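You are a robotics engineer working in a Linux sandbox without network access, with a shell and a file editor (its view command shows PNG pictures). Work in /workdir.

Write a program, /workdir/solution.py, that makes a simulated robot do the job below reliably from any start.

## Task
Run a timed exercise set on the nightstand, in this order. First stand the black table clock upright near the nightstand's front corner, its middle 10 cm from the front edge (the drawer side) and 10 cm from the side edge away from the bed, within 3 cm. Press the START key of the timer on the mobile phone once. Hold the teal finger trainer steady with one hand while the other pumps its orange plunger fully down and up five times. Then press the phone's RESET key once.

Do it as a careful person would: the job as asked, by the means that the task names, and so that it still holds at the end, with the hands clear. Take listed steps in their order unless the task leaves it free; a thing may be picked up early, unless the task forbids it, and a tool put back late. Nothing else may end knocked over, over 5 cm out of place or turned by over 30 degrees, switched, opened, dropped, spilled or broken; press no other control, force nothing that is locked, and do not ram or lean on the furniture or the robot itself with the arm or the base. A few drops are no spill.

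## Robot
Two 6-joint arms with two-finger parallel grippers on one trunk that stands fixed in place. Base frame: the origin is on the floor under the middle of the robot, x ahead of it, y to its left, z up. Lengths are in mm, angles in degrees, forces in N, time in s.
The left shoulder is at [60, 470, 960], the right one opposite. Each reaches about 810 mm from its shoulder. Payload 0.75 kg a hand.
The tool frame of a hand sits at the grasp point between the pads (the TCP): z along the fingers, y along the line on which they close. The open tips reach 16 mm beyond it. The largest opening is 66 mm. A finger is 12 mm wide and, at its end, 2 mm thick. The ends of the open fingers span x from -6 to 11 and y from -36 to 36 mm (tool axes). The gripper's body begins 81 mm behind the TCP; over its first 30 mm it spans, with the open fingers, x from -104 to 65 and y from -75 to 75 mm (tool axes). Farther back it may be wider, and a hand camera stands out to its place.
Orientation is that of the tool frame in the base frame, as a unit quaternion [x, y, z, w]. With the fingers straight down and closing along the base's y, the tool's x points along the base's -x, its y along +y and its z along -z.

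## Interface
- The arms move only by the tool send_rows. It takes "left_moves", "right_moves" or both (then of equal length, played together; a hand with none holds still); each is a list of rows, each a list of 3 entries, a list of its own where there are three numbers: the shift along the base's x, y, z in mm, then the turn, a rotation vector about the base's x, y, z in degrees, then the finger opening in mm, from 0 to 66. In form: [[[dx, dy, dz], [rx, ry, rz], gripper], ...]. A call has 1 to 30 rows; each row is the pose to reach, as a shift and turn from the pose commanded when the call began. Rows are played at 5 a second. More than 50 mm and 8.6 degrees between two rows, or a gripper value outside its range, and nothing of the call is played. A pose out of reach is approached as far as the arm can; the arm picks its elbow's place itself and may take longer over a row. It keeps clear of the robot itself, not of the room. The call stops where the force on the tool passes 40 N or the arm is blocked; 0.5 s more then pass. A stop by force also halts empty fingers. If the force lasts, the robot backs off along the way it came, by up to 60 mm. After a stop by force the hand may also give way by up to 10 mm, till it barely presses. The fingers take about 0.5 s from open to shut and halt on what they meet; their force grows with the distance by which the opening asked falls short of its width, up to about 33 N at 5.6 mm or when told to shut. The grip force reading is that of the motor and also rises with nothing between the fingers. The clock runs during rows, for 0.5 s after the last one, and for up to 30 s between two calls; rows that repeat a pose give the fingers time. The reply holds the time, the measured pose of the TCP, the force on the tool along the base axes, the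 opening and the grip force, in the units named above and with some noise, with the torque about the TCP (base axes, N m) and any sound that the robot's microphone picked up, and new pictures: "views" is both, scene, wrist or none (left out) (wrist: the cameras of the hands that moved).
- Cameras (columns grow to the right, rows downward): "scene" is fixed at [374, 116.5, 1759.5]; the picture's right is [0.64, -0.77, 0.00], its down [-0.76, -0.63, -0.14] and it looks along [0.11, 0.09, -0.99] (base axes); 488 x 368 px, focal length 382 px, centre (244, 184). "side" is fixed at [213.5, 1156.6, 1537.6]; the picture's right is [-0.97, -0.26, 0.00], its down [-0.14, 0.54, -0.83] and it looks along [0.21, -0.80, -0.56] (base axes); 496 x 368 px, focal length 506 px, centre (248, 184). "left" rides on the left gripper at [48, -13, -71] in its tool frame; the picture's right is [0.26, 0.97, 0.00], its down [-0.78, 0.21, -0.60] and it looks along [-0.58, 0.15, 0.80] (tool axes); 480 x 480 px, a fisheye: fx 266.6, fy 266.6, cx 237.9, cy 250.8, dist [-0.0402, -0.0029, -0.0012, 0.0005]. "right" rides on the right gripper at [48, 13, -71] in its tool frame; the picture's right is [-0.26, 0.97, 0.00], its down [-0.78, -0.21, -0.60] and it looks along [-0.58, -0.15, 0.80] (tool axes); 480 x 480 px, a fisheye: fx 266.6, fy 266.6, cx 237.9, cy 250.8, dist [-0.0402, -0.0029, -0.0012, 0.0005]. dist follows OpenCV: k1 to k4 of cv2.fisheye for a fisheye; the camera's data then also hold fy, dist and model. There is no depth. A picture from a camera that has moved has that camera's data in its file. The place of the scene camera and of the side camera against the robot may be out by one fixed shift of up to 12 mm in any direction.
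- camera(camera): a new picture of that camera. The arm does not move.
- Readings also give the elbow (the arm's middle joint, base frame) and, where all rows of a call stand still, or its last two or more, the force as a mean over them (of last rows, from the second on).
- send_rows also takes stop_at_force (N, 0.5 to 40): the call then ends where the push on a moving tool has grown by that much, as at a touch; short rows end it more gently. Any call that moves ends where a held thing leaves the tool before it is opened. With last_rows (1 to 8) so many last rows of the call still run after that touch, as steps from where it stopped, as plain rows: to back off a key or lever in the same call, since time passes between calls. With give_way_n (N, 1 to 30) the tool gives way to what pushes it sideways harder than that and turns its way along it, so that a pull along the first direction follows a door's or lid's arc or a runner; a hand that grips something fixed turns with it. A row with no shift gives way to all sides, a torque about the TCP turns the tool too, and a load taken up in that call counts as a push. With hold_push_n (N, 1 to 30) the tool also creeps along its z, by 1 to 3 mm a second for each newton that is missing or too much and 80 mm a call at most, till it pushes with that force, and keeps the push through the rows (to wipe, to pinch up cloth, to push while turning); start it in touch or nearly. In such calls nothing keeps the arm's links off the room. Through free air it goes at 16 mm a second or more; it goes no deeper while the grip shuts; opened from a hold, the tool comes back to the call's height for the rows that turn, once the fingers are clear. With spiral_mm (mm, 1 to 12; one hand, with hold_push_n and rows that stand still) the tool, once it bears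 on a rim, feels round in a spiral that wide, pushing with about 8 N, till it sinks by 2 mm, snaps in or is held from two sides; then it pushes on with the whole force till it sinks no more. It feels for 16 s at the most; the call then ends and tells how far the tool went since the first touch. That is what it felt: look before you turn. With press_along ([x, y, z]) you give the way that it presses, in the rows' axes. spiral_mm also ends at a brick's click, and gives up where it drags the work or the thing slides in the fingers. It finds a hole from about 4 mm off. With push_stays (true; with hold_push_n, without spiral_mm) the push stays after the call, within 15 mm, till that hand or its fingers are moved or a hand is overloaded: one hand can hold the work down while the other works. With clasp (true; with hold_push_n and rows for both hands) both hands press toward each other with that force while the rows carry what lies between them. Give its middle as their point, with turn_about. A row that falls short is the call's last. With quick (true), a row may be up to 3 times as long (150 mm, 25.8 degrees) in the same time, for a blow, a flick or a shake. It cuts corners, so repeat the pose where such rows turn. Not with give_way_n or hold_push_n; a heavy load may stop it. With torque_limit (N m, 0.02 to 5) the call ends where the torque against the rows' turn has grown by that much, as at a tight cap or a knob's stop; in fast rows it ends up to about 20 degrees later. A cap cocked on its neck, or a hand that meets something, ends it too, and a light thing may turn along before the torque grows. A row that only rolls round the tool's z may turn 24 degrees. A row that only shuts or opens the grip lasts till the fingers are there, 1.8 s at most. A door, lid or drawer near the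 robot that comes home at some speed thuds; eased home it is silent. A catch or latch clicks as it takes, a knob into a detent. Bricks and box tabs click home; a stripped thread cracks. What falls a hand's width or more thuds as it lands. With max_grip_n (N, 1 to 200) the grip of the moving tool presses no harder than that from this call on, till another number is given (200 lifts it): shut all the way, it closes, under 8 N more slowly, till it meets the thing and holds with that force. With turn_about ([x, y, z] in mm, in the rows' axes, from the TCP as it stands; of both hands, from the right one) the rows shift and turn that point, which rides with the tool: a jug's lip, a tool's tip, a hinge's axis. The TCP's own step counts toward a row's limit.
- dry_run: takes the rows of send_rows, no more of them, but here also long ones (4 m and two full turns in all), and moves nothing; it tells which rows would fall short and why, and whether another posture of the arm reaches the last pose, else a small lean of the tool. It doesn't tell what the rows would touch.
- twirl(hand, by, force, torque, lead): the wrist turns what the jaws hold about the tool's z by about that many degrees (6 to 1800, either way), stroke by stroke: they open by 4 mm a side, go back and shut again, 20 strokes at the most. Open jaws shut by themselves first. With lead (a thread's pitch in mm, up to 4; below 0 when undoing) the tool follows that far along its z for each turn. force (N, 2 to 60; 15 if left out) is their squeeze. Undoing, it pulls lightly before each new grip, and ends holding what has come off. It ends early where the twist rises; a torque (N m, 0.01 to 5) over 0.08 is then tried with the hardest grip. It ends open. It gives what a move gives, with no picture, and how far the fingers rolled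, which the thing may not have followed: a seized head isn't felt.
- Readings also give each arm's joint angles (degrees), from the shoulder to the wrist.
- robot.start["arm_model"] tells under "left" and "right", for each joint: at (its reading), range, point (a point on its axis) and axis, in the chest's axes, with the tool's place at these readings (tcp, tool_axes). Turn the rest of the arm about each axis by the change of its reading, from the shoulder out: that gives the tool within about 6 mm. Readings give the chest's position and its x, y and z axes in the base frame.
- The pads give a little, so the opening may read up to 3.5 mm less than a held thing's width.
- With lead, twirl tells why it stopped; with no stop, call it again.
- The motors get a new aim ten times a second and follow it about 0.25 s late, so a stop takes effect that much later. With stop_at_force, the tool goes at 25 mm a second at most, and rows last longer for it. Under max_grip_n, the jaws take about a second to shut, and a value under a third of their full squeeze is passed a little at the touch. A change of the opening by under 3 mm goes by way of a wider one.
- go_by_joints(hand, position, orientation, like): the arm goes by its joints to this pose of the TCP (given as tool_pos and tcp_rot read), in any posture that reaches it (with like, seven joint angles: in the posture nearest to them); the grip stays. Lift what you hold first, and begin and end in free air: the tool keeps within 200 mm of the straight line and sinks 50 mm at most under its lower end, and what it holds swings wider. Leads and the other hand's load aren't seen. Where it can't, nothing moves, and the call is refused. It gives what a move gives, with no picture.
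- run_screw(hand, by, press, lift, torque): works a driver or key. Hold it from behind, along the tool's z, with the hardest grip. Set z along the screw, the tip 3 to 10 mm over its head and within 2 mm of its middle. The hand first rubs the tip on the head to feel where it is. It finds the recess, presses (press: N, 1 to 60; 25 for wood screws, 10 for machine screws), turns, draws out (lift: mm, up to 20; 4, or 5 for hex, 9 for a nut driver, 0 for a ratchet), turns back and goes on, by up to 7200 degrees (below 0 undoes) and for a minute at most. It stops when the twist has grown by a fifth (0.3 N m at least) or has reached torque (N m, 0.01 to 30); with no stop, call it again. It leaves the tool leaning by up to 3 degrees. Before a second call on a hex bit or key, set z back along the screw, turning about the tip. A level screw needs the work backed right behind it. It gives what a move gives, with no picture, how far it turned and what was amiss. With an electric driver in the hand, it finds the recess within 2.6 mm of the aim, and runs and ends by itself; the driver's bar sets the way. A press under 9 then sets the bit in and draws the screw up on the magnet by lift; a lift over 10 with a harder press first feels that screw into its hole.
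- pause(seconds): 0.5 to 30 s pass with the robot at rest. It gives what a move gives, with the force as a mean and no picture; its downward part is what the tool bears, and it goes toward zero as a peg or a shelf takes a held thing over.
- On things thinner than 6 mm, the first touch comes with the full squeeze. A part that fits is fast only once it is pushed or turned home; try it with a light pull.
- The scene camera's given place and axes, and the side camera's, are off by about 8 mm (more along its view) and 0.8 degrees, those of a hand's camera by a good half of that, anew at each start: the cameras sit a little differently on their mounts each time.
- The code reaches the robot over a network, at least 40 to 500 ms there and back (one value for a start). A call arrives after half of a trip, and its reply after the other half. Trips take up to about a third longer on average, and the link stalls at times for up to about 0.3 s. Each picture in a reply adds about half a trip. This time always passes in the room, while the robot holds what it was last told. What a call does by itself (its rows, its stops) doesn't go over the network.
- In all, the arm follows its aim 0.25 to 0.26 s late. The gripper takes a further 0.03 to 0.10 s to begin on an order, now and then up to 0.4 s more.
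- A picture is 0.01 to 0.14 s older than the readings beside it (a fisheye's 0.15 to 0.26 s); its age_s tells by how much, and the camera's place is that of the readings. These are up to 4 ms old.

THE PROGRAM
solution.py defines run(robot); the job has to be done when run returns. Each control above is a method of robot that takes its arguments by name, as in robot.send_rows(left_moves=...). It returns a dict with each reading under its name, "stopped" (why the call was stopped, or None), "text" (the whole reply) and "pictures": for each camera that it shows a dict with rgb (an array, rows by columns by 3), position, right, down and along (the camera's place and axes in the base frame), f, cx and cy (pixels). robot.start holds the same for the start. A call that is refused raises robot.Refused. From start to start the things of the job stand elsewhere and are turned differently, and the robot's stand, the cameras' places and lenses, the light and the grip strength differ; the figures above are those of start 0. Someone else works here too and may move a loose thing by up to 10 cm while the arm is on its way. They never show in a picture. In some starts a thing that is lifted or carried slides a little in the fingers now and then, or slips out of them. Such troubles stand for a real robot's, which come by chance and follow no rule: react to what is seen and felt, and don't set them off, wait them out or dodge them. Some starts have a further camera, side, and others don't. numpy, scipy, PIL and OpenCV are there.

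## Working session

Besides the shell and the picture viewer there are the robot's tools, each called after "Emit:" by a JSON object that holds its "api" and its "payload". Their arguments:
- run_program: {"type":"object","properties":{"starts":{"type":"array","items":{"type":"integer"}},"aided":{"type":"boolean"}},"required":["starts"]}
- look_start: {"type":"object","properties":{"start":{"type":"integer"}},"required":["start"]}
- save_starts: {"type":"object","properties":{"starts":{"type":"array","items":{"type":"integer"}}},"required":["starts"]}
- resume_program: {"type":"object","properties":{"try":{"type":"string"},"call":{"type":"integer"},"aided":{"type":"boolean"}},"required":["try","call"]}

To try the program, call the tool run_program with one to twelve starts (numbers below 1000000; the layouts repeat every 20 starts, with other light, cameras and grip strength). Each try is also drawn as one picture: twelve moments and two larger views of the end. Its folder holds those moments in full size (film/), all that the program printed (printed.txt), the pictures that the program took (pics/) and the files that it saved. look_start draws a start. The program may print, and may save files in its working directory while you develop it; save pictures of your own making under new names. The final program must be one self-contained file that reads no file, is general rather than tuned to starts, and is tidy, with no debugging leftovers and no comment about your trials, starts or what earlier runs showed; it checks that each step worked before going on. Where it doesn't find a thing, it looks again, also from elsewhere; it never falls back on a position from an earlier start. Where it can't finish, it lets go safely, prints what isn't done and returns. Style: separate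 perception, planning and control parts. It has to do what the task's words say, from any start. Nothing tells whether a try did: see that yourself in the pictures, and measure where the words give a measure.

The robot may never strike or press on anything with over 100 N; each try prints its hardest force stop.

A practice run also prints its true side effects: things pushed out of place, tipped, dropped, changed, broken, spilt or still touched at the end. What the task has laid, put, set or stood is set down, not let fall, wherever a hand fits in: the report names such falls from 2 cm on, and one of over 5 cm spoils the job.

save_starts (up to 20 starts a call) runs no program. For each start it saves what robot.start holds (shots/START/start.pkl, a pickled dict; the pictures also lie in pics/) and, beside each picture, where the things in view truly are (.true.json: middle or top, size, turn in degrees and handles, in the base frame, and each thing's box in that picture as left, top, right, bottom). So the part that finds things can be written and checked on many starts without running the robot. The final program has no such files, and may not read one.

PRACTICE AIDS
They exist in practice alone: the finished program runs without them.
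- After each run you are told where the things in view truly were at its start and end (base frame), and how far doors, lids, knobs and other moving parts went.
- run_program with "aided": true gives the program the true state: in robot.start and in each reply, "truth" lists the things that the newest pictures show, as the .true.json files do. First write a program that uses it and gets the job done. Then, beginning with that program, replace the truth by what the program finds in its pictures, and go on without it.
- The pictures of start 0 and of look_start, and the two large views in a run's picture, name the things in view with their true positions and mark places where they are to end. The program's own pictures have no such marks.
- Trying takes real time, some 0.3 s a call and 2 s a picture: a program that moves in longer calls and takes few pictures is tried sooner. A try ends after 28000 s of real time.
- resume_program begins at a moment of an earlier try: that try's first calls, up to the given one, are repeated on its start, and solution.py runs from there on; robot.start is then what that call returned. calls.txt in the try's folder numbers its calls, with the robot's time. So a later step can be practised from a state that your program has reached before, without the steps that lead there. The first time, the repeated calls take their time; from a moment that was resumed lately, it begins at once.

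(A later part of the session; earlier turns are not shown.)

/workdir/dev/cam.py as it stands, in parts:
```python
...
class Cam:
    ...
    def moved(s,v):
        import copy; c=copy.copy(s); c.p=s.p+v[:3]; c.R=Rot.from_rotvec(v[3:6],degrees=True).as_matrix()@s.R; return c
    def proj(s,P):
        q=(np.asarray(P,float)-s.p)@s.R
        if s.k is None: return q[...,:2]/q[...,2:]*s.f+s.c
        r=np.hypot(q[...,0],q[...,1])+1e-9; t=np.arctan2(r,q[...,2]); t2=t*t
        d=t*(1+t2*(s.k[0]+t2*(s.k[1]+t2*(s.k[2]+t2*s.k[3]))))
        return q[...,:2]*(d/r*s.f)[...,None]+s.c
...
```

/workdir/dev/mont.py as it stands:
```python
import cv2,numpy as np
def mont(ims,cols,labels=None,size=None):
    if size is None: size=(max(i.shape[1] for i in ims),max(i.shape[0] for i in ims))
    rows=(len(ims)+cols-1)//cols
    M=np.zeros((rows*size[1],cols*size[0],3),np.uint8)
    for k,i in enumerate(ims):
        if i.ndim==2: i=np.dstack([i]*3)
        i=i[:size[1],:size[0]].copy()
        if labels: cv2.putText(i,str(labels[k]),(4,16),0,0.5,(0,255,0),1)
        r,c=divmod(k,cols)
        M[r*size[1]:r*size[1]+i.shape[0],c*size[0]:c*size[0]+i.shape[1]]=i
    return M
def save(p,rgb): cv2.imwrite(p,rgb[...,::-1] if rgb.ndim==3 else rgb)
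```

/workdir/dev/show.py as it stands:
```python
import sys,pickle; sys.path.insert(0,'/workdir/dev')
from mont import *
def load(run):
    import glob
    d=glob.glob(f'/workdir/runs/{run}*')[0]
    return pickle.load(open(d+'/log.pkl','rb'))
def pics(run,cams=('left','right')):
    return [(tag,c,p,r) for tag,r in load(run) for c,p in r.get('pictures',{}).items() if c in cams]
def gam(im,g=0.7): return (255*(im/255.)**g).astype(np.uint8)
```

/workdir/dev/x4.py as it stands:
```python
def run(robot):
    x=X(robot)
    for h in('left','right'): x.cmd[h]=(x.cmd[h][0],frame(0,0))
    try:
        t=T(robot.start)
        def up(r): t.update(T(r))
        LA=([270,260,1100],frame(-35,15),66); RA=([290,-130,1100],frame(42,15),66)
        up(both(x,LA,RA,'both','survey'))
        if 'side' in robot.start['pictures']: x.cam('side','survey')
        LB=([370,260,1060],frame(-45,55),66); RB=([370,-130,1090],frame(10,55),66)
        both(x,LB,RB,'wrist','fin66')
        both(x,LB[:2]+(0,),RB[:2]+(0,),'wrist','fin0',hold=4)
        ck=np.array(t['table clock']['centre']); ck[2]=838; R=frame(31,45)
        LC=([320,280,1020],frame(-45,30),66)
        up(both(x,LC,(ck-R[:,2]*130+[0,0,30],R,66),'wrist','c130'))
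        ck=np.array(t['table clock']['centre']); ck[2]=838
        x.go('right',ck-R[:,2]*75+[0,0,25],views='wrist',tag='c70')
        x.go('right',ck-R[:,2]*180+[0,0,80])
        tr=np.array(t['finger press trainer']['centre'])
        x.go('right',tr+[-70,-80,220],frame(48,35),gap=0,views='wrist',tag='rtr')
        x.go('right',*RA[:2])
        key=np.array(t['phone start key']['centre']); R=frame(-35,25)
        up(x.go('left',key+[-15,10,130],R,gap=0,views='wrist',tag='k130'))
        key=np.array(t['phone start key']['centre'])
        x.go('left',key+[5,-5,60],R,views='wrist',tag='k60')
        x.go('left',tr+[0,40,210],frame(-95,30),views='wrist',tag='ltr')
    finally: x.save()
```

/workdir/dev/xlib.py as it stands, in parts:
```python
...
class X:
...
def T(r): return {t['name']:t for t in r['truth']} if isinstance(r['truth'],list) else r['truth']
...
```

View /workdir/dev/a.png

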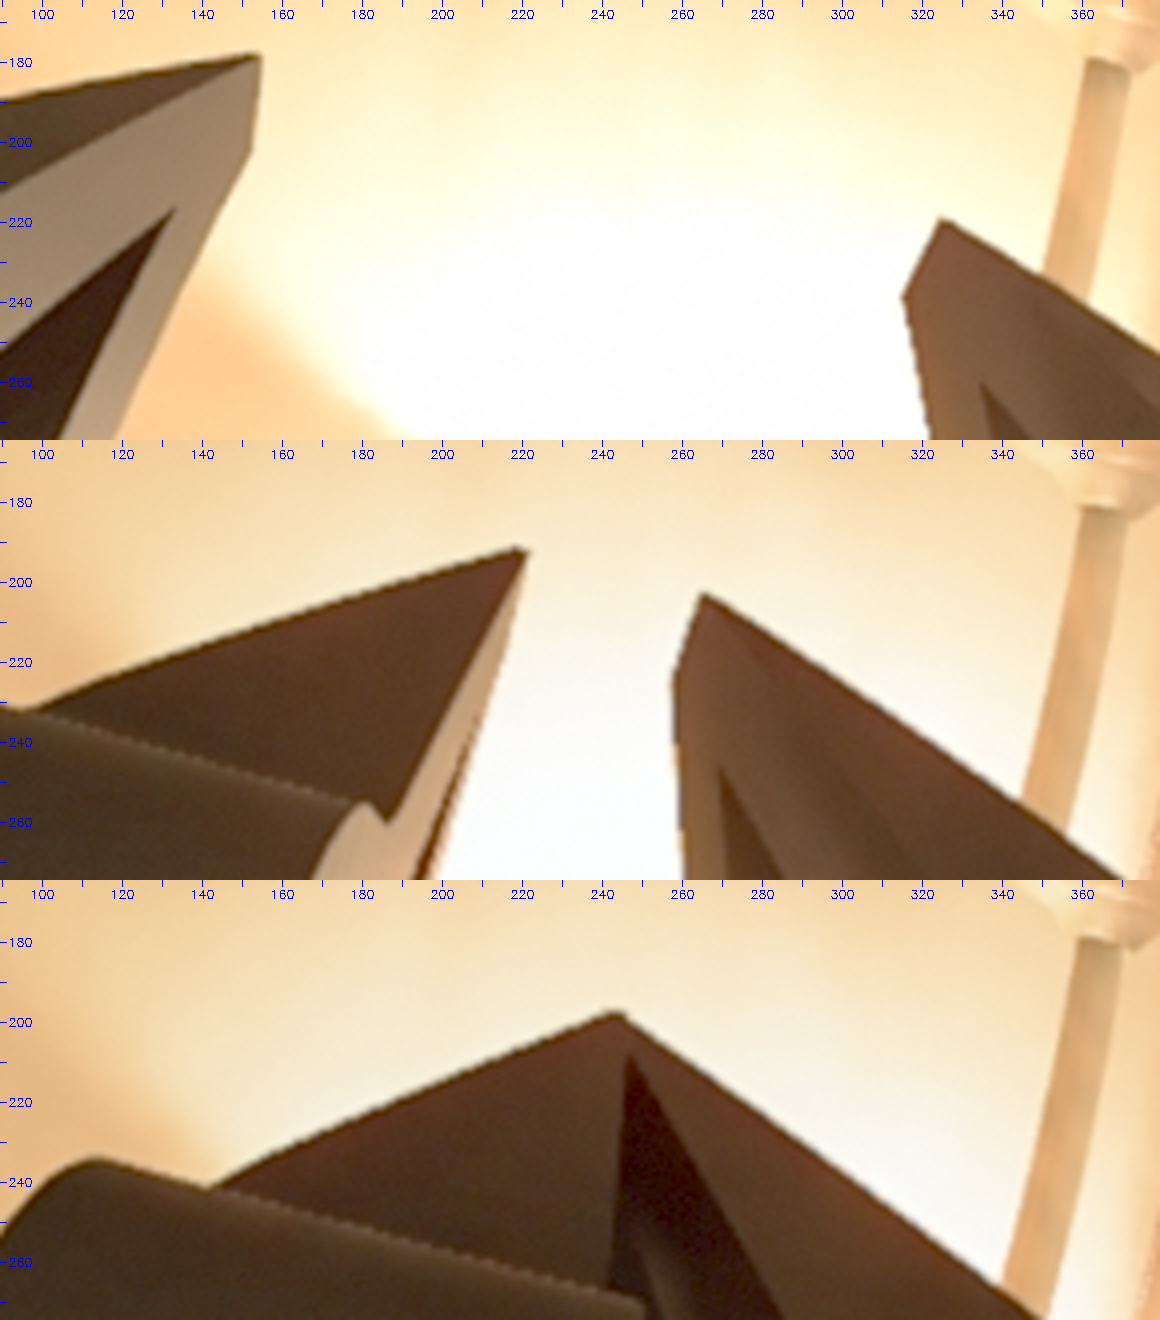

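```bash
cd /workdir; cat > dev/fingercal.py <<'E'
import sys,glob; sys.path.insert(0,'dev')
from show import *; from cam import *
from scipy.optimize import least_squares
from scipy.ndimage import map_coordinates
np.set_printoptions(suppress=True,linewidth=200,precision=2)
def toolcam(p,r,h):
    c=Cam(p); R=Rot.from_quat(r[h+'_tcp_rot']).as_matrix(); t=np.array(r[h+'_tool_pos'])
    c.p=R.T@(c.p-t); c.R=R.T@c.R; c.gap=r[h+'_finger_gap']; c.g=cv2.GaussianBlur(p['rgb'].astype(np.float32).mean(2),(0,0),.7); return c
G={}
for run in sorted(glob.glob('runs/00[4-9]*')):
    try: P=pics(run[5:])
    except Exception: continue
    for tag,h,p,r in P:
        if tag.startswith('fin'): G.setdefault((run,h),[]).append(toolcam(p,r,h))
for k,v in list(G.items())[:3]: print(k,v[0].p,v[0].R.T.round(4).tolist(),[c.gap for c in v])
def verts(s,side,gap):
    A=np.array([s[0],s[1],16]);A2=np.array([s[0]+s[9],s[1]+s[2],16]);B=np.array([s[3],s[1],s[4]]);C=np.array([s[5],s[6],-40]);D=np.array([s[7],s[8],-25])
    V=np.array([D,A2,A,B,C]); V[:,1]=side*(V[:,1]+gap/2); V[:,0]+=side*s[10]; return V
def samples(s,gap):
    out=[]
    for side in(-1,1):
        V=verts(s,side,gap)
        for i,j,T in((0,1,np.linspace(.1,.95,14)),(2,3,np.linspace(.2,.8,6)),(3,4,np.linspace(.05,.9,14))):
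            if i and gap<30: continue
            out+= [(V[i]+(V[j]-V[i])*t,V[i]+(V[j]-V[i])*(t+.01),side) for t in T]
    return np.array([o[0] for o in out]),np.array([o[1] for o in out]),np.array([o[2] for o in out])
s=np.array([9,0,1,0,16,-20,1,22,18,0,0.]); M={k:np.zeros(6) for k in G}
def match(c,s,m,rng):
    cc=c.moved(m); P,Q,side=samples(s,c.gap); u=cc.proj(P); t=cc.proj(Q)-u; t/=np.linalg.norm(t,axis=1)[:,None]
    n=np.stack([t[:,1],-t[:,0]],1)*-side[:,None]
    o=np.arange(-rng,rng+.1,.25); X=u[:,None]+n[:,None]*o[:,None]
    I=np.mean([map_coordinates(c.g,[X[...,1]+k*t[:,1:],X[...,0]+k*t[:,:1]],order=1) for k in(-1,0,1)],0)
    g=np.gradient(I,axis=1)*4; j=(g*np.exp(-o**2/(2*rng**2))).argmax(1)
    return u+n*o[j][:,None],n,np.clip(g.max(1)/25,0,1)
K=list(G)
for rng in(30,20,12,8,5,3,3):
    C={k:[match(c,s,M[k],rng) for c in G[k]] for k in K}
    def f(x):
        s=x[:11];R=[(s-[9,0,1,0,16,-20,1,22,18,0,0])/[9,9,2,9,1,30,3,9,30,.3,3]]
        for i,k in enumerate(K):
            m=x[11+6*i:17+6*i]; R.append(m/[3,3,3,.3,.3,.3]*.7)
            for c,(u,n,w) in zip(G[k],C[k]): R.append(((c.moved(m).proj(samples(s,c.gap)[0])-u)*n).sum(1)*w)
        return np.concatenate(R)
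    r=least_squares(f,np.r_[s,np.concatenate([M[k] for k in K])],loss='soft_l1',f_scale=max(.7,rng/5),max_nfev=8); s=r.x[:11]
    for i,k in enumerate(K): M[k]=r.x[11+6*i:17+6*i]
    print(rng,s,np.median(abs(r.fun)).round(2),np.percentile(abs(r.fun),90).round(2))
for k in K: print(k,M[k])
E
time python3 dev/fingercal.py
```

```text
('runs/004_start0', 'left') [ 49.11 -13.04 -70.26] [[0.2558, 0.9667, -0.0], [-0.7746, 0.2049, -0.5983], [-0.5784, 0.153, 0.8013]] [65.9, 50.1, 32.9, 15.9, 0.0]
('runs/005_start1', 'right') [ 48.52  12.62 -71.3 ] [[-0.2542, 0.9672, -0.0003], [-0.7749, -0.2039, -0.5983], [-0.5787, -0.1518, 0.8013]] [66.0, 0.1]
('runs/005_start1', 'left') [ 48.9  -12.75 -70.13] [[0.2564, 0.9666, -0.002], [-0.7751, 0.2044, -0.5979], [-0.5775, 0.1548, 0.8016]] [66.0, 0.1]
30 [ 10.61  -0.03  -0.72   0.47  15.01 -16.18   6.49  19.61  17.86   0.5    0.66] 1.04 3.43
20 [11.52 -0.15  0.18  0.72 16.07 -8.53  3.39 20.33 16.6  -0.02  1.14] 0.85 2.79
12 [11.34  0.09 -0.53 -0.12 16.   -7.72  3.09 20.06 16.43  0.01  1.07] 0.74 2.59
8 [11.39  0.09 -0.58 -0.31 16.05 -8.98  3.65 20.06 16.51  0.01  0.96] 0.67 2.72
5 [ 11.37  -0.09  -0.22   0.15  15.84 -12.93   5.09  20.07  16.68   0.     0.81] 0.52 1.94
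3 [ 11.39  -0.31   0.19   0.77  15.79 -17.59   6.41  19.99  17.14   0.     0.5 ] 0.32 1.11
3 [ 11.52  -0.46   0.53   1.2   15.7  -19.5    6.65  19.94  17.68   0.     0.27] 0.28 0.89
('runs/004_start0', 'left') [ 0.17  2.97 -0.71  1.24  0.45  0.29]
('runs/005_start1', 'right') [-1.44  3.17  3.09  0.76  0.07 -0.09]
('runs/005_start1', 'left') [-3.87  2.17 10.9   1.2   0.11  0.02]
('runs/005_start3', 'right') [ 1.   -3.25  5.01  0.32 -0.12 -0.15]
('runs/005_start3', 'left') [-0.42  0.42  2.28  0.9  -0.22 -0.25]
('runs/005_start5', 'right') [ 0.79  0.81 -1.8   0.67 -0.02 -0.16]
('runs/005_start5', 'left') [ 4.29 -3.68  3.49  0.45  0.25 -0.23]
('runs/005_start6', 'right') [ 2.33  2.32  2.27  0.26 -0.45  0.45]
('runs/005_start6', 'left') [-4.22  6.48 -5.11  1.2  -0.05  0.09]
real	0m18.828s
user	0m22.812s
sys	0m0.165s
```

```bash
cd /workdir
sed -i 's/LA=(\[270,260,1100\],frame(-35,15),66); RA=(\[290,-130,1100\],frame(42,15),66)/LA=([320,250,1070],frame(-45,24),66); RA=([340,-80,1080],frame(45,28),66)/' dev/x4.py
sed -i "s/        both(x,LB\[:2\]+(0,),RB\[:2\]+(0,),'wrist','fin0',hold=4)/        both(x,LB[:2]+(30,),RB[:2]+(30,),'wrist','fin30',hold=4)\n&/" dev/x4.py
cat dev/xlib.py dev/x4.py > solution.py; sed -n 1,16p dev/x4.py
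```

```text
def run(robot):
    x=X(robot)
    for h in('left','right'): x.cmd[h]=(x.cmd[h][0],frame(0,0))
    try:
        t=T(robot.start)
        def up(r): t.update(T(r))
        LA=([320,250,1070],frame(-45,24),66); RA=([340,-80,1080],frame(45,28),66)
        up(both(x,LA,RA,'both','survey'))
        if 'side' in robot.start['pictures']: x.cam('side','survey')
        LB=([370,260,1060],frame(-45,55),66); RB=([370,-130,1090],frame(10,55),66)
        both(x,LB,RB,'wrist','fin66')
        both(x,LB[:2]+(30,),RB[:2]+(30,),'wrist','fin30',hold=4)
        both(x,LB[:2]+(0,),RB[:2]+(0,),'wrist','fin0',hold=4)
        ck=np.array(t['table clock']['centre']); ck[2]=838; R=frame(31,45)
        LC=([320,280,1020],frame(-45,30),66)
        up(both(x,LC,(ck-R[:,2]*130+[0,0,30],R,66),'wrist','c130'))
```

Emit:
{"api": "run_program", "payload": {"starts": [2,4,7,9,13,14,16,17,18,19], "aided": true}}

```text
start 2: the program ran to its end; ended at 27 s after 13 calls; force stops 0; side effects: none; picture: runs/006_start2/film.png
truly, at the start (base frame, mm): table clock middle [525.0, -50.0, 802.0], turned -149.0 degrees; nightstand top top [523.0, 297.0, 735.0], turned -135.0 degrees; phone start key middle [565.0, 137.0, 745.0], slid to -0.0 (shut 0.0, open 1.0); finger press trainer middle [444.0, 65.0, 752.0], turned 127.0 degrees; trainer plunger middle [444.0, 65.0, 788.0], slid to -0.0 (shut 0.0, open 15.0); phone reset key middle [584.0, 157.0, 745.0], slid to -0.0 (shut 0.0, open 1.0); mobile phone middle [537.0, 184.0, 740.0], turned -45.0 degrees; bedside lamp switch middle [673.0, 232.0, 782.0], slid to -0.0 (shut 0.0, open 4.0); bedside lamp middle [764.0, 212.0, 1132.0], turned -135.0 degrees; top nightstand drawer middle [586.0, 253.0, 600.0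], slid to 0.0 (shut 0.0, open 330.0)
truly, at the end (base frame, mm): table clock middle [525.0, -50.0, 802.0], turned -149.0 degrees; nightstand top top [523.0, 297.0, 735.0], turned -135.0 degrees; phone start key middle [565.0, 137.0, 745.0], slid to -0.0 (shut 0.0, open 1.0); finger press trainer middle [444.0, 65.0, 752.0], turned 127.0 degrees; trainer plunger middle [444.0, 65.0, 788.0], slid to -0.0 (shut 0.0, open 15.0); phone reset key middle [584.0, 157.0, 745.0], slid to -0.0 (shut 0.0, open 1.0); mobile phone middle [537.0, 184.0, 740.0], turned -45.0 degrees; bedside lamp switch middle [673.0, 232.0, 782.0], slid to -0.0 (shut 0.0, open 4.0); bedside lamp middle [764.0, 212.0, 1132.0], turned -135.0 degrees; top nightstand drawer middle [586.0, 253.0, 600.0], slid to 0.0 (shut 0.0, open 330.0)
truly, parts that move: phone start key slides from 0 (shut) to 1 (open) mm: -0 at the start, -0 to -0 on the way, -0 at the end; trainer plunger slides from 0 (shut) to 15 (open) mm: -0 at the start, -0 to -0 on the way, -0 at the end; phone reset key slides from 0 (shut) to 1 (open) mm: -0 at the start, -0 to -0 on the way, -0 at the end; bedside lamp switch slides from 0 (shut) to 4 (open) mm: -0 at the start, -0 to -0 on the way, -0 at the end; top nightstand drawer slides from 0 (shut) to 330 (open) mm: 0 at the start, 0 to 0 on the way, 0 at the end

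start 4: the program ran to its end; ended at 25 s after 13 calls; force stops 0; side effects: none; picture: runs/006_start4/film.png
truly, at the start (base frame, mm): table clock middle [521.0, -42.0, 802.0], turned -149.0 degrees; nightstand top top [523.0, 297.0, 735.0], turned -135.0 degrees; phone start key middle [565.0, 137.0, 745.0], slid to -0.0 (shut 0.0, open 1.0); finger press trainer middle [452.0, 47.0, 752.0], turned 119.0 degrees; trainer plunger middle [452.0, 47.0, 788.0], slid to -0.0 (shut 0.0, open 15.0); phone reset key middle [584.0, 157.0, 745.0], slid to -0.0 (shut 0.0, open 1.0); mobile phone middle [537.0, 184.0, 740.0], turned -45.0 degrees
truly, at the end (base frame, mm): table clock middle [521.0, -42.0, 802.0], turned -149.0 degrees; nightstand top top [523.0, 297.0, 735.0], turned -135.0 degrees; phone start key middle [565.0, 137.0, 745.0], slid to -0.0 (shut 0.0, open 1.0); finger press trainer middle [452.0, 47.0, 752.0], turned 119.0 degrees; trainer plunger middle [452.0, 47.0, 788.0], slid to -0.0 (shut 0.0, open 15.0); phone reset key middle [584.0, 157.0, 745.0], slid to -0.0 (shut 0.0, open 1.0); mobile phone middle [537.0, 184.0, 740.0], turned -45.0 degrees; bedside lamp switch middle [673.0, 232.0, 782.0], slid to -0.0 (shut 0.0, open 4.0); bedside lamp middle [764.0, 212.0, 1132.0], turned -135.0 degrees; top nightstand drawer middle [586.0, 253.0, 600.0], slid to 0.0 (shut 0.0, open 330.0)
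truly, parts that move: phone start key slides from 0 (shut) to 1 (open) mm: -0 at the start, -0 to -0 on the way, -0 at the end; trainer plunger slides from 0 (shut) to 15 (open) mm: -0 at the start, -0 to -0 on the way, -0 at the end; phone reset key slides from 0 (shut) to 1 (open) mm: -0 at the start, -0 to -0 on the way, -0 at the end; bedside lamp switch slides from 0 (shut) to 4 (open) mm: -0 at the start, -0 to -0 on the way, -0 at the end; top nightstand drawer slides from 0 (shut) to 330 (open) mm: 0 at the start, 0 to 0 on the way, 0 at the end

start 7: the program ran to its end; ended at 26 s after 13 calls; force stops 0; side effects: none; picture: runs/006_start7/film.png
truly, at the start (base frame, mm): table clock middle [560.0, -1.0, 802.0], turned -149.0 degrees; nightstand top top [523.0, 297.0, 735.0], turned -135.0 degrees; phone start key middle [565.0, 137.0, 745.0], slid to -0.0 (shut 0.0, open 1.0); finger press trainer middle [456.0, 56.0, 752.0], turned -103.0 degrees; trainer plunger middle [456.0, 56.0, 788.0], slid to -0.0 (shut 0.0, open 15.0); phone reset key middle [584.0, 157.0, 745.0], slid to -0.0 (shut 0.0, open 1.0); mobile phone middle [537.0, 184.0, 740.0], turned -45.0 degrees; bedside lamp switch middle [673.0, 232.0, 782.0], slid to -0.0 (shut 0.0, open 4.0); bedside lamp middle [764.0, 212.0, 1132.0], turned -135.0 degrees
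truly, at the end (base frame, mm): table clock middle [560.0, -1.0, 802.0], turned -149.0 degrees; nightstand top top [523.0, 297.0, 735.0], turned -135.0 degrees; phone start key middle [565.0, 137.0, 745.0], slid to -0.0 (shut 0.0, open 1.0); finger press trainer middle [456.0, 56.0, 752.0], turned -103.0 degrees; trainer plunger middle [456.0, 56.0, 788.0], slid to -0.0 (shut 0.0, open 15.0); phone reset key middle [584.0, 157.0, 745.0], slid to -0.0 (shut 0.0, open 1.0); mobile phone middle [537.0, 184.0, 740.0], turned -45.0 degrees; bedside lamp switch middle [673.0, 232.0, 782.0], slid to -0.0 (shut 0.0, open 4.0); bedside lamp middle [764.0, 212.0, 1132.0], turned -135.0 degrees; top nightstand drawer middle [586.0, 253.0, 600.0], slid to 0.0 (shut 0.0, open 330.0)
truly, parts that move: phone start key slides from 0 (shut) to 1 (open) mm: -0 at the start, -0 to -0 on the way, -0 at the end; trainer plunger slides from 0 (shut) to 15 (open) mm: -0 at the start, -0 to -0 on the way, -0 at the end; phone reset key slides from 0 (shut) to 1 (open) mm: -0 at the start, -0 to -0 on the way, -0 at the end; bedside lamp switch slides from 0 (shut) to 4 (open) mm: -0 at the start, -0 to -0 on the way, -0 at the end; top nightstand drawer slides from 0 (shut) to 330 (open) mm: 0 at the start, 0 to 0 on the way, 0 at the end

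start 9: the program ran to its end; ended at 26 s after 13 calls; force stops 0; side effects: none; picture: runs/006_start9/film.png
truly, at the start (base frame, mm): table clock middle [543.0, -61.0, 802.0], turned -149.0 degrees; nightstand top top [559.0, 262.0, 735.0], turned -135.0 degrees; phone start key middle [600.0, 101.0, 745.0], slid to -0.0 (shut 0.0, open 1.0); finger press trainer middle [473.0, 15.0, 752.0], turned 152.0 degrees; trainer plunger middle [473.0, 15.0, 788.0], slid to -0.0 (shut 0.0, open 15.0); phone reset key middle [620.0, 121.0, 745.0], slid to -0.0 (shut 0.0, open 1.0); mobile phone middle [573.0, 148.0, 740.0], turned -45.0 degrees
truly, at the end (base frame, mm): table clock middle [543.0, -61.0, 802.0], turned -149.0 degrees; nightstand top top [559.0, 262.0, 735.0], turned -135.0 degrees; phone start key middle [600.0, 101.0, 745.0], slid to -0.0 (shut 0.0, open 1.0); finger press trainer middle [473.0, 15.0, 752.0], turned 152.0 degrees; trainer plunger middle [473.0, 15.0, 788.0], slid to -0.0 (shut 0.0, open 15.0); phone reset key middle [620.0, 121.0, 745.0], slid to -0.0 (shut 0.0, open 1.0); mobile phone middle [573.0, 148.0, 740.0], turned -45.0 degrees; bedside lamp switch middle [709.0, 197.0, 782.0], slid to -0.0 (shut 0.0, open 4.0); bedside lamp middle [799.0, 177.0, 1132.0], turned -135.0 degrees; top nightstand drawer middle [622.0, 218.0, 600.0], slid to 0.0 (shut 0.0, open 330.0)
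truly, parts that move: phone start key slides from 0 (shut) to 1 (open) mm: -0 at the start, -0 to -0 on the way, -0 at the end; trainer plunger slides from 0 (shut) to 15 (open) mm: -0 at the start, -0 to -0 on the way, -0 at the end; phone reset key slides from 0 (shut) to 1 (open) mm: -0 at the start, -0 to -0 on the way, -0 at the end; bedside lamp switch slides from 0 (shut) to 4 (open) mm: -0 at the start, -0 to -0 on the way, -0 at the end; top nightstand drawer slides from 0 (shut) to 330 (open) mm: 0 at the start, 0 to 0 on the way, 0 at the end

start 13: the program ran to its end; ended at 25 s after 13 calls; force stops 0; side effects: none; picture: runs/006_start13/film.png
truly, at the start (base frame, mm): table clock middle [518.0, 22.0, 802.0], turned -149.0 degrees; nightstand top top [488.0, 332.0, 735.0], turned -135.0 degrees; phone start key middle [529.0, 172.0, 745.0], slid to -0.0 (shut 0.0, open 1.0); finger press trainer middle [450.0, 115.0, 752.0], turned 49.0 degrees; trainer plunger middle [450.0, 115.0, 788.0], slid to -0.0 (shut 0.0, open 15.0); phone reset key middle [549.0, 192.0, 745.0], slid to -0.0 (shut 0.0, open 1.0); mobile phone middle [502.0, 219.0, 740.0], turned -45.0 degrees; bedside lamp switch middle [638.0, 267.0, 782.0], slid to -0.0 (shut 0.0, open 4.0); bedside lamp middle [728.0, 248.0, 1132.0], turned -135.0 degrees; top nightstand drawer middle [551.0, 288.0, 600.0], slid to 0.0 (shut 0.0, open 330.0)
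truly, at the end (base frame, mm): table clock middle [518.0, 22.0, 802.0], turned -149.0 degrees; nightstand top top [488.0, 332.0, 735.0], turned -135.0 degrees; phone start key middle [529.0, 172.0, 745.0], slid to -0.0 (shut 0.0, open 1.0); finger press trainer middle [450.0, 115.0, 752.0], turned 49.0 degrees; trainer plunger middle [450.0, 115.0, 788.0], slid to -0.0 (shut 0.0, open 15.0); phone reset key middle [549.0, 192.0, 745.0], slid to -0.0 (shut 0.0, open 1.0); mobile phone middle [502.0, 219.0, 740.0], turned -45.0 degrees; bedside lamp switch middle [638.0, 267.0, 782.0], slid to -0.0 (shut 0.0, open 4.0); bedside lamp middle [728.0, 248.0, 1132.0], turned -135.0 degrees; top nightstand drawer middle [551.0, 288.0, 600.0], slid to 0.0 (shut 0.0, open 330.0)
truly, parts that move: phone start key slides from 0 (shut) to 1 (open) mm: -0 at the start, -0 to -0 on the way, -0 at the end; trainer plunger slides from 0 (shut) to 15 (open) mm: -0 at the start, -0 to -0 on the way, -0 at the end; phone reset key slides from 0 (shut) to 1 (open) mm: -0 at the start, -0 to -0 on the way, -0 at the end; bedside lamp switch slides from 0 (shut) to 4 (open) mm: -0 at the start, -0 to -0 on the way, -0 at the end; top nightstand drawer slides from 0 (shut) to 330 (open) mm: 0 at the start, 0 to 0 on the way, 0 at the end

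start 14: the program ran to its end; ended at 32 s after 13 calls; force stops 0; side effects: none; picture: runs/006_start14/film.png
truly, at the start (base frame, mm): table clock middle [515.0, -60.0, 802.0], turned -149.0 degrees; nightstand top top [523.0, 297.0, 735.0], turned -135.0 degrees; phone start key middle [565.0, 137.0, 745.0], slid to -0.0 (shut 0.0, open 1.0); finger press trainer middle [478.0, 85.0, 752.0], turned -92.0 degrees; trainer plunger middle [478.0, 85.0, 788.0], slid to -0.0 (shut 0.0, open 15.0); phone reset key middle [584.0, 157.0, 745.0], slid to -0.0 (shut 0.0, open 1.0); mobile phone middle [537.0, 184.0, 740.0], turned -45.0 degrees; bedside lamp switch middle [673.0, 232.0, 782.0], slid to -0.0 (shut 0.0, open 4.0); bedside lamp middle [764.0, 212.0, 1132.0], turned -135.0 degrees
truly, at the end (base frame, mm): table clock middle [515.0, -60.0, 802.0], turned -149.0 degrees; nightstand top top [523.0, 297.0, 735.0], turned -135.0 degrees; phone start key middle [565.0, 137.0, 745.0], slid to -0.0 (shut 0.0, open 1.0); finger press trainer middle [478.0, 85.0, 752.0], turned -92.0 degrees; trainer plunger middle [478.0, 85.0, 788.0], slid to -0.0 (shut 0.0, open 15.0); phone reset key middle [584.0, 157.0, 745.0], slid to -0.0 (shut 0.0, open 1.0); mobile phone middle [537.0, 184.0, 740.0], turned -45.0 degrees; bedside lamp middle [764.0, 212.0, 1132.0], turned -135.0 degrees; top nightstand drawer middle [586.0, 253.0, 600.0], slid to 0.0 (shut 0.0, open 330.0)
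truly, parts that move: phone start key slides from 0 (shut) to 1 (open) mm: -0 at the start, -0 to -0 on the way, -0 at the end; trainer plunger slides from 0 (shut) to 15 (open) mm: -0 at the start, -0 to -0 on the way, -0 at the end; phone reset key slides from 0 (shut) to 1 (open) mm: -0 at the start, -0 to -0 on the way, -0 at the end; bedside lamp switch slides from 0 (shut) to 4 (open) mm: -0 at the start, -0 to -0 on the way, -0 at the end; top nightstand drawer slides from 0 (shut) to 330 (open) mm: 0 at the start, 0 to 0 on the way, 0 at the end

start 16: the program ran to its end; ended at 28 s after 13 calls; force stops 0; side effects: none; picture: runs/006_start16/film.png
truly, at the start (base frame, mm): table clock middle [541.0, -83.0, 802.0], turned -149.0 degrees; nightstand top top [559.0, 262.0, 735.0], turned -135.0 degrees; phone start key middle [600.0, 101.0, 745.0], slid to -0.0 (shut 0.0, open 1.0); finger press trainer middle [475.0, -20.0, 752.0], turned -44.0 degrees; trainer plunger middle [475.0, -20.0, 788.0], slid to -0.0 (shut 0.0, open 15.0); phone reset key middle [620.0, 121.0, 745.0], slid to -0.0 (shut 0.0, open 1.0); mobile phone middle [573.0, 148.0, 740.0], turned -45.0 degrees; bedside lamp switch middle [709.0, 197.0, 782.0], slid to -0.0 (shut 0.0, open 4.0); bedside lamp middle [799.0, 177.0, 1132.0], turned -135.0 degrees
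truly, at the end (base frame, mm): table clock middle [541.0, -83.0, 802.0], turned -149.0 degrees; nightstand top top [559.0, 262.0, 735.0], turned -135.0 degrees; phone start key middle [600.0, 101.0, 745.0], slid to -0.0 (shut 0.0, open 1.0); finger press trainer middle [475.0, -20.0, 752.0], turned -44.0 degrees; trainer plunger middle [475.0, -20.0, 788.0], slid to -0.0 (shut 0.0, open 15.0); phone reset key middle [620.0, 121.0, 745.0], slid to -0.0 (shut 0.0, open 1.0); mobile phone middle [573.0, 148.0, 740.0], turned -45.0 degrees; bedside lamp switch middle [709.0, 197.0, 782.0], slid to -0.0 (shut 0.0, open 4.0); bedside lamp middle [799.0, 177.0, 1132.0], turned -135.0 degrees; top nightstand drawer middle [622.0, 218.0, 600.0], slid to 0.0 (shut 0.0, open 330.0)
truly, parts that move: phone start key slides from 0 (shut) to 1 (open) mm: -0 at the start, -0 to -0 on the way, -0 at the end; trainer plunger slides from 0 (shut) to 15 (open) mm: -0 at the start, -0 to -0 on the way, -0 at the end; phone reset key slides from 0 (shut) to 1 (open) mm: -0 at the start, -0 to -0 on the way, -0 at the end; bedside lamp switch slides from 0 (shut) to 4 (open) mm: -0 at the start, -0 to -0 on the way, -0 at the end; top nightstand drawer slides from 0 (shut) to 330 (open) mm: 0 at the start, 0 to 0 on the way, 0 at the end

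start 17: the program ran to its end; ended at 24 s after 13 calls; force stops 0; side effects: none; picture: runs/006_start17/film.png
truly, at the start (base frame, mm): table clock middle [515.0, -8.0, 802.0], turned -149.0 degrees; nightstand top top [523.0, 297.0, 735.0], turned -135.0 degrees; phone start key middle [565.0, 137.0, 745.0], slid to -0.0 (shut 0.0, open 1.0); finger press trainer middle [477.0, 100.0, 752.0], turned 133.0 degrees; trainer plunger middle [477.0, 100.0, 788.0], slid to -0.0 (shut 0.0, open 15.0); phone reset key middle [584.0, 157.0, 745.0], slid to -0.0 (shut 0.0, open 1.0); mobile phone middle [537.0, 184.0, 740.0], turned -45.0 degrees; bedside lamp switch middle [673.0, 232.0, 782.0], slid to -0.0 (shut 0.0, open 4.0); bedside lamp middle [764.0, 212.0, 1132.0], turned -135.0 degrees; top nightstand drawer middle [586.0, 253.0, 600.0], slid to 0.0 (shut 0.0, open 330.0)
truly, at the end (base frame, mm): table clock middle [515.0, -8.0, 802.0], turned -149.0 degrees; nightstand top top [523.0, 297.0, 735.0], turned -135.0 degrees; phone start key middle [565.0, 137.0, 745.0], slid to -0.0 (shut 0.0, open 1.0); finger press trainer middle [477.0, 100.0, 752.0], turned 133.0 degrees; trainer plunger middle [477.0, 100.0, 788.0], slid to -0.0 (shut 0.0, open 15.0); phone reset key middle [584.0, 157.0, 745.0], slid to -0.0 (shut 0.0, open 1.0); mobile phone middle [537.0, 184.0, 740.0], turned -45.0 degrees; bedside lamp switch middle [673.0, 232.0, 782.0], slid to -0.0 (shut 0.0, open 4.0); bedside lamp middle [764.0, 212.0, 1132.0], turned -135.0 degrees; top nightstand drawer middle [586.0, 253.0, 600.0], slid to 0.0 (shut 0.0, open 330.0)
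truly, parts that move: phone start key slides from 0 (shut) to 1 (open) mm: -0 at the start, -0 to -0 on the way, -0 at the end; trainer plunger slides from 0 (shut) to 15 (open) mm: -0 at the start, -0 to -0 on the way, -0 at the end; phone reset key slides from 0 (shut) to 1 (open) mm: -0 at the start, -0 to -0 on the way, -0 at the end; bedside lamp switch slides from 0 (shut) to 4 (open) mm: -0 at the start, -0 to -0 on the way, -0 at the end; top nightstand drawer slides from 0 (shut) to 330 (open) mm: 0 at the start, 0 to 0 on the way, 0 at the end

start 18: the program ran to its end; ended at 28 s after 13 calls; force stops 0; side effects: none; picture: runs/006_start18/film.png
truly, at the start (base frame, mm): table clock middle [554.0, -87.0, 802.0], turned -149.0 degrees; nightstand top top [559.0, 262.0, 735.0], turned -135.0 degrees; phone start key middle [600.0, 102.0, 745.0], slid to -0.0 (shut 0.0, open 1.0); finger press trainer middle [515.0, 56.0, 752.0], turned -39.0 degrees; trainer plunger middle [515.0, 56.0, 788.0], slid to -0.0 (shut 0.0, open 15.0); phone reset key middle [620.0, 121.0, 745.0], slid to -0.0 (shut 0.0, open 1.0); mobile phone middle [573.0, 149.0, 740.0], turned -45.0 degrees; bedside lamp switch middle [708.0, 197.0, 782.0], slid to -0.0 (shut 0.0, open 4.0)
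truly, at the end (base frame, mm): table clock middle [554.0, -87.0, 802.0], turned -149.0 degrees; nightstand top top [559.0, 262.0, 735.0], turned -135.0 degrees; phone start key middle [600.0, 102.0, 745.0], slid to -0.0 (shut 0.0, open 1.0); finger press trainer middle [515.0, 56.0, 752.0], turned -39.0 degrees; trainer plunger middle [515.0, 56.0, 788.0], slid to -0.0 (shut 0.0, open 15.0); phone reset key middle [620.0, 121.0, 745.0], slid to -0.0 (shut 0.0, open 1.0); mobile phone middle [573.0, 149.0, 740.0], turned -45.0 degrees; bedside lamp middle [799.0, 177.0, 1132.0], turned -135.0 degrees; top nightstand drawer middle [622.0, 218.0, 600.0], slid to 0.0 (shut 0.0, open 330.0)
truly, parts that move: phone start key slides from 0 (shut) to 1 (open) mm: -0 at the start, -0 to -0 on the way, -0 at the end; trainer plunger slides from 0 (shut) to 15 (open) mm: -0 at the start, -0 to -0 on the way, -0 at the end; phone reset key slides from 0 (shut) to 1 (open) mm: -0 at the start, -0 to -0 on the way, -0 at the end; bedside lamp switch slides from 0 (shut) to 4 (open) mm: -0 at the start, -0 to -0 on the way, -0 at the end; top nightstand drawer slides from 0 (shut) to 330 (open) mm: 0 at the start, 0 to 0 on the way, 0 at the end

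start 19: the program ran to its end; ended at 27 s after 13 calls; force stops 0; side effects: none; picture: runs/006_start19/film.png
truly, at the start (base frame, mm): table clock middle [524.0, -42.0, 802.0], turned -149.0 degrees; nightstand top top [488.0, 262.0, 735.0], turned -135.0 degrees; phone start key middle [529.0, 102.0, 745.0], slid to -0.0 (shut 0.0, open 1.0); finger press trainer middle [437.0, 21.0, 752.0], turned 56.0 degrees; trainer plunger middle [437.0, 21.0, 788.0], slid to -0.0 (shut 0.0, open 15.0); phone reset key middle [549.0, 121.0, 745.0], slid to -0.0 (shut 0.0, open 1.0); bedside lamp switch middle [638.0, 197.0, 782.0], slid to -0.0 (shut 0.0, open 4.0); mobile phone middle [502.0, 149.0, 740.0], turned -45.0 degrees; bedside lamp middle [728.0, 177.0, 1132.0], turned -135.0 degrees; top nightstand drawer middle [551.0, 218.0, 600.0], slid to 0.0 (shut 0.0, open 330.0)
truly, at the end (base frame, mm): table clock middle [524.0, -42.0, 802.0], turned -149.0 degrees; nightstand top top [488.0, 262.0, 735.0], turned -135.0 degrees; phone start key middle [529.0, 102.0, 745.0], slid to -0.0 (shut 0.0, open 1.0); finger press trainer middle [437.0, 21.0, 752.0], turned 56.0 degrees; trainer plunger middle [437.0, 21.0, 788.0], slid to -0.0 (shut 0.0, open 15.0); phone reset key middle [549.0, 121.0, 745.0], slid to -0.0 (shut 0.0, open 1.0); mobile phone middle [502.0, 149.0, 740.0], turned -45.0 degrees; bedside lamp switch middle [638.0, 197.0, 782.0], slid to -0.0 (shut 0.0, open 4.0); bedside lamp middle [728.0, 177.0, 1132.0], turned -135.0 degrees
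truly, parts that move: phone start key slides from 0 (shut) to 1 (open) mm: -0 at the start, -0 to -0 on the way, -0 at the end; trainer plunger slides from 0 (shut) to 15 (open) mm: -0 at the start, -0 to -0 on the way, -0 at the end; phone reset key slides from 0 (shut) to 1 (open) mm: -0 at the start, -0 to -0 on the way, -0 at the end; bedside lamp switch slides from 0 (shut) to 4 (open) mm: -0 at the start, -0 to -0 on the way, -0 at the end; top nightstand drawer slides from 0 (shut) to 330 (open) mm: 0 at the start, 0 to 0 on the way, 0 at the end
```

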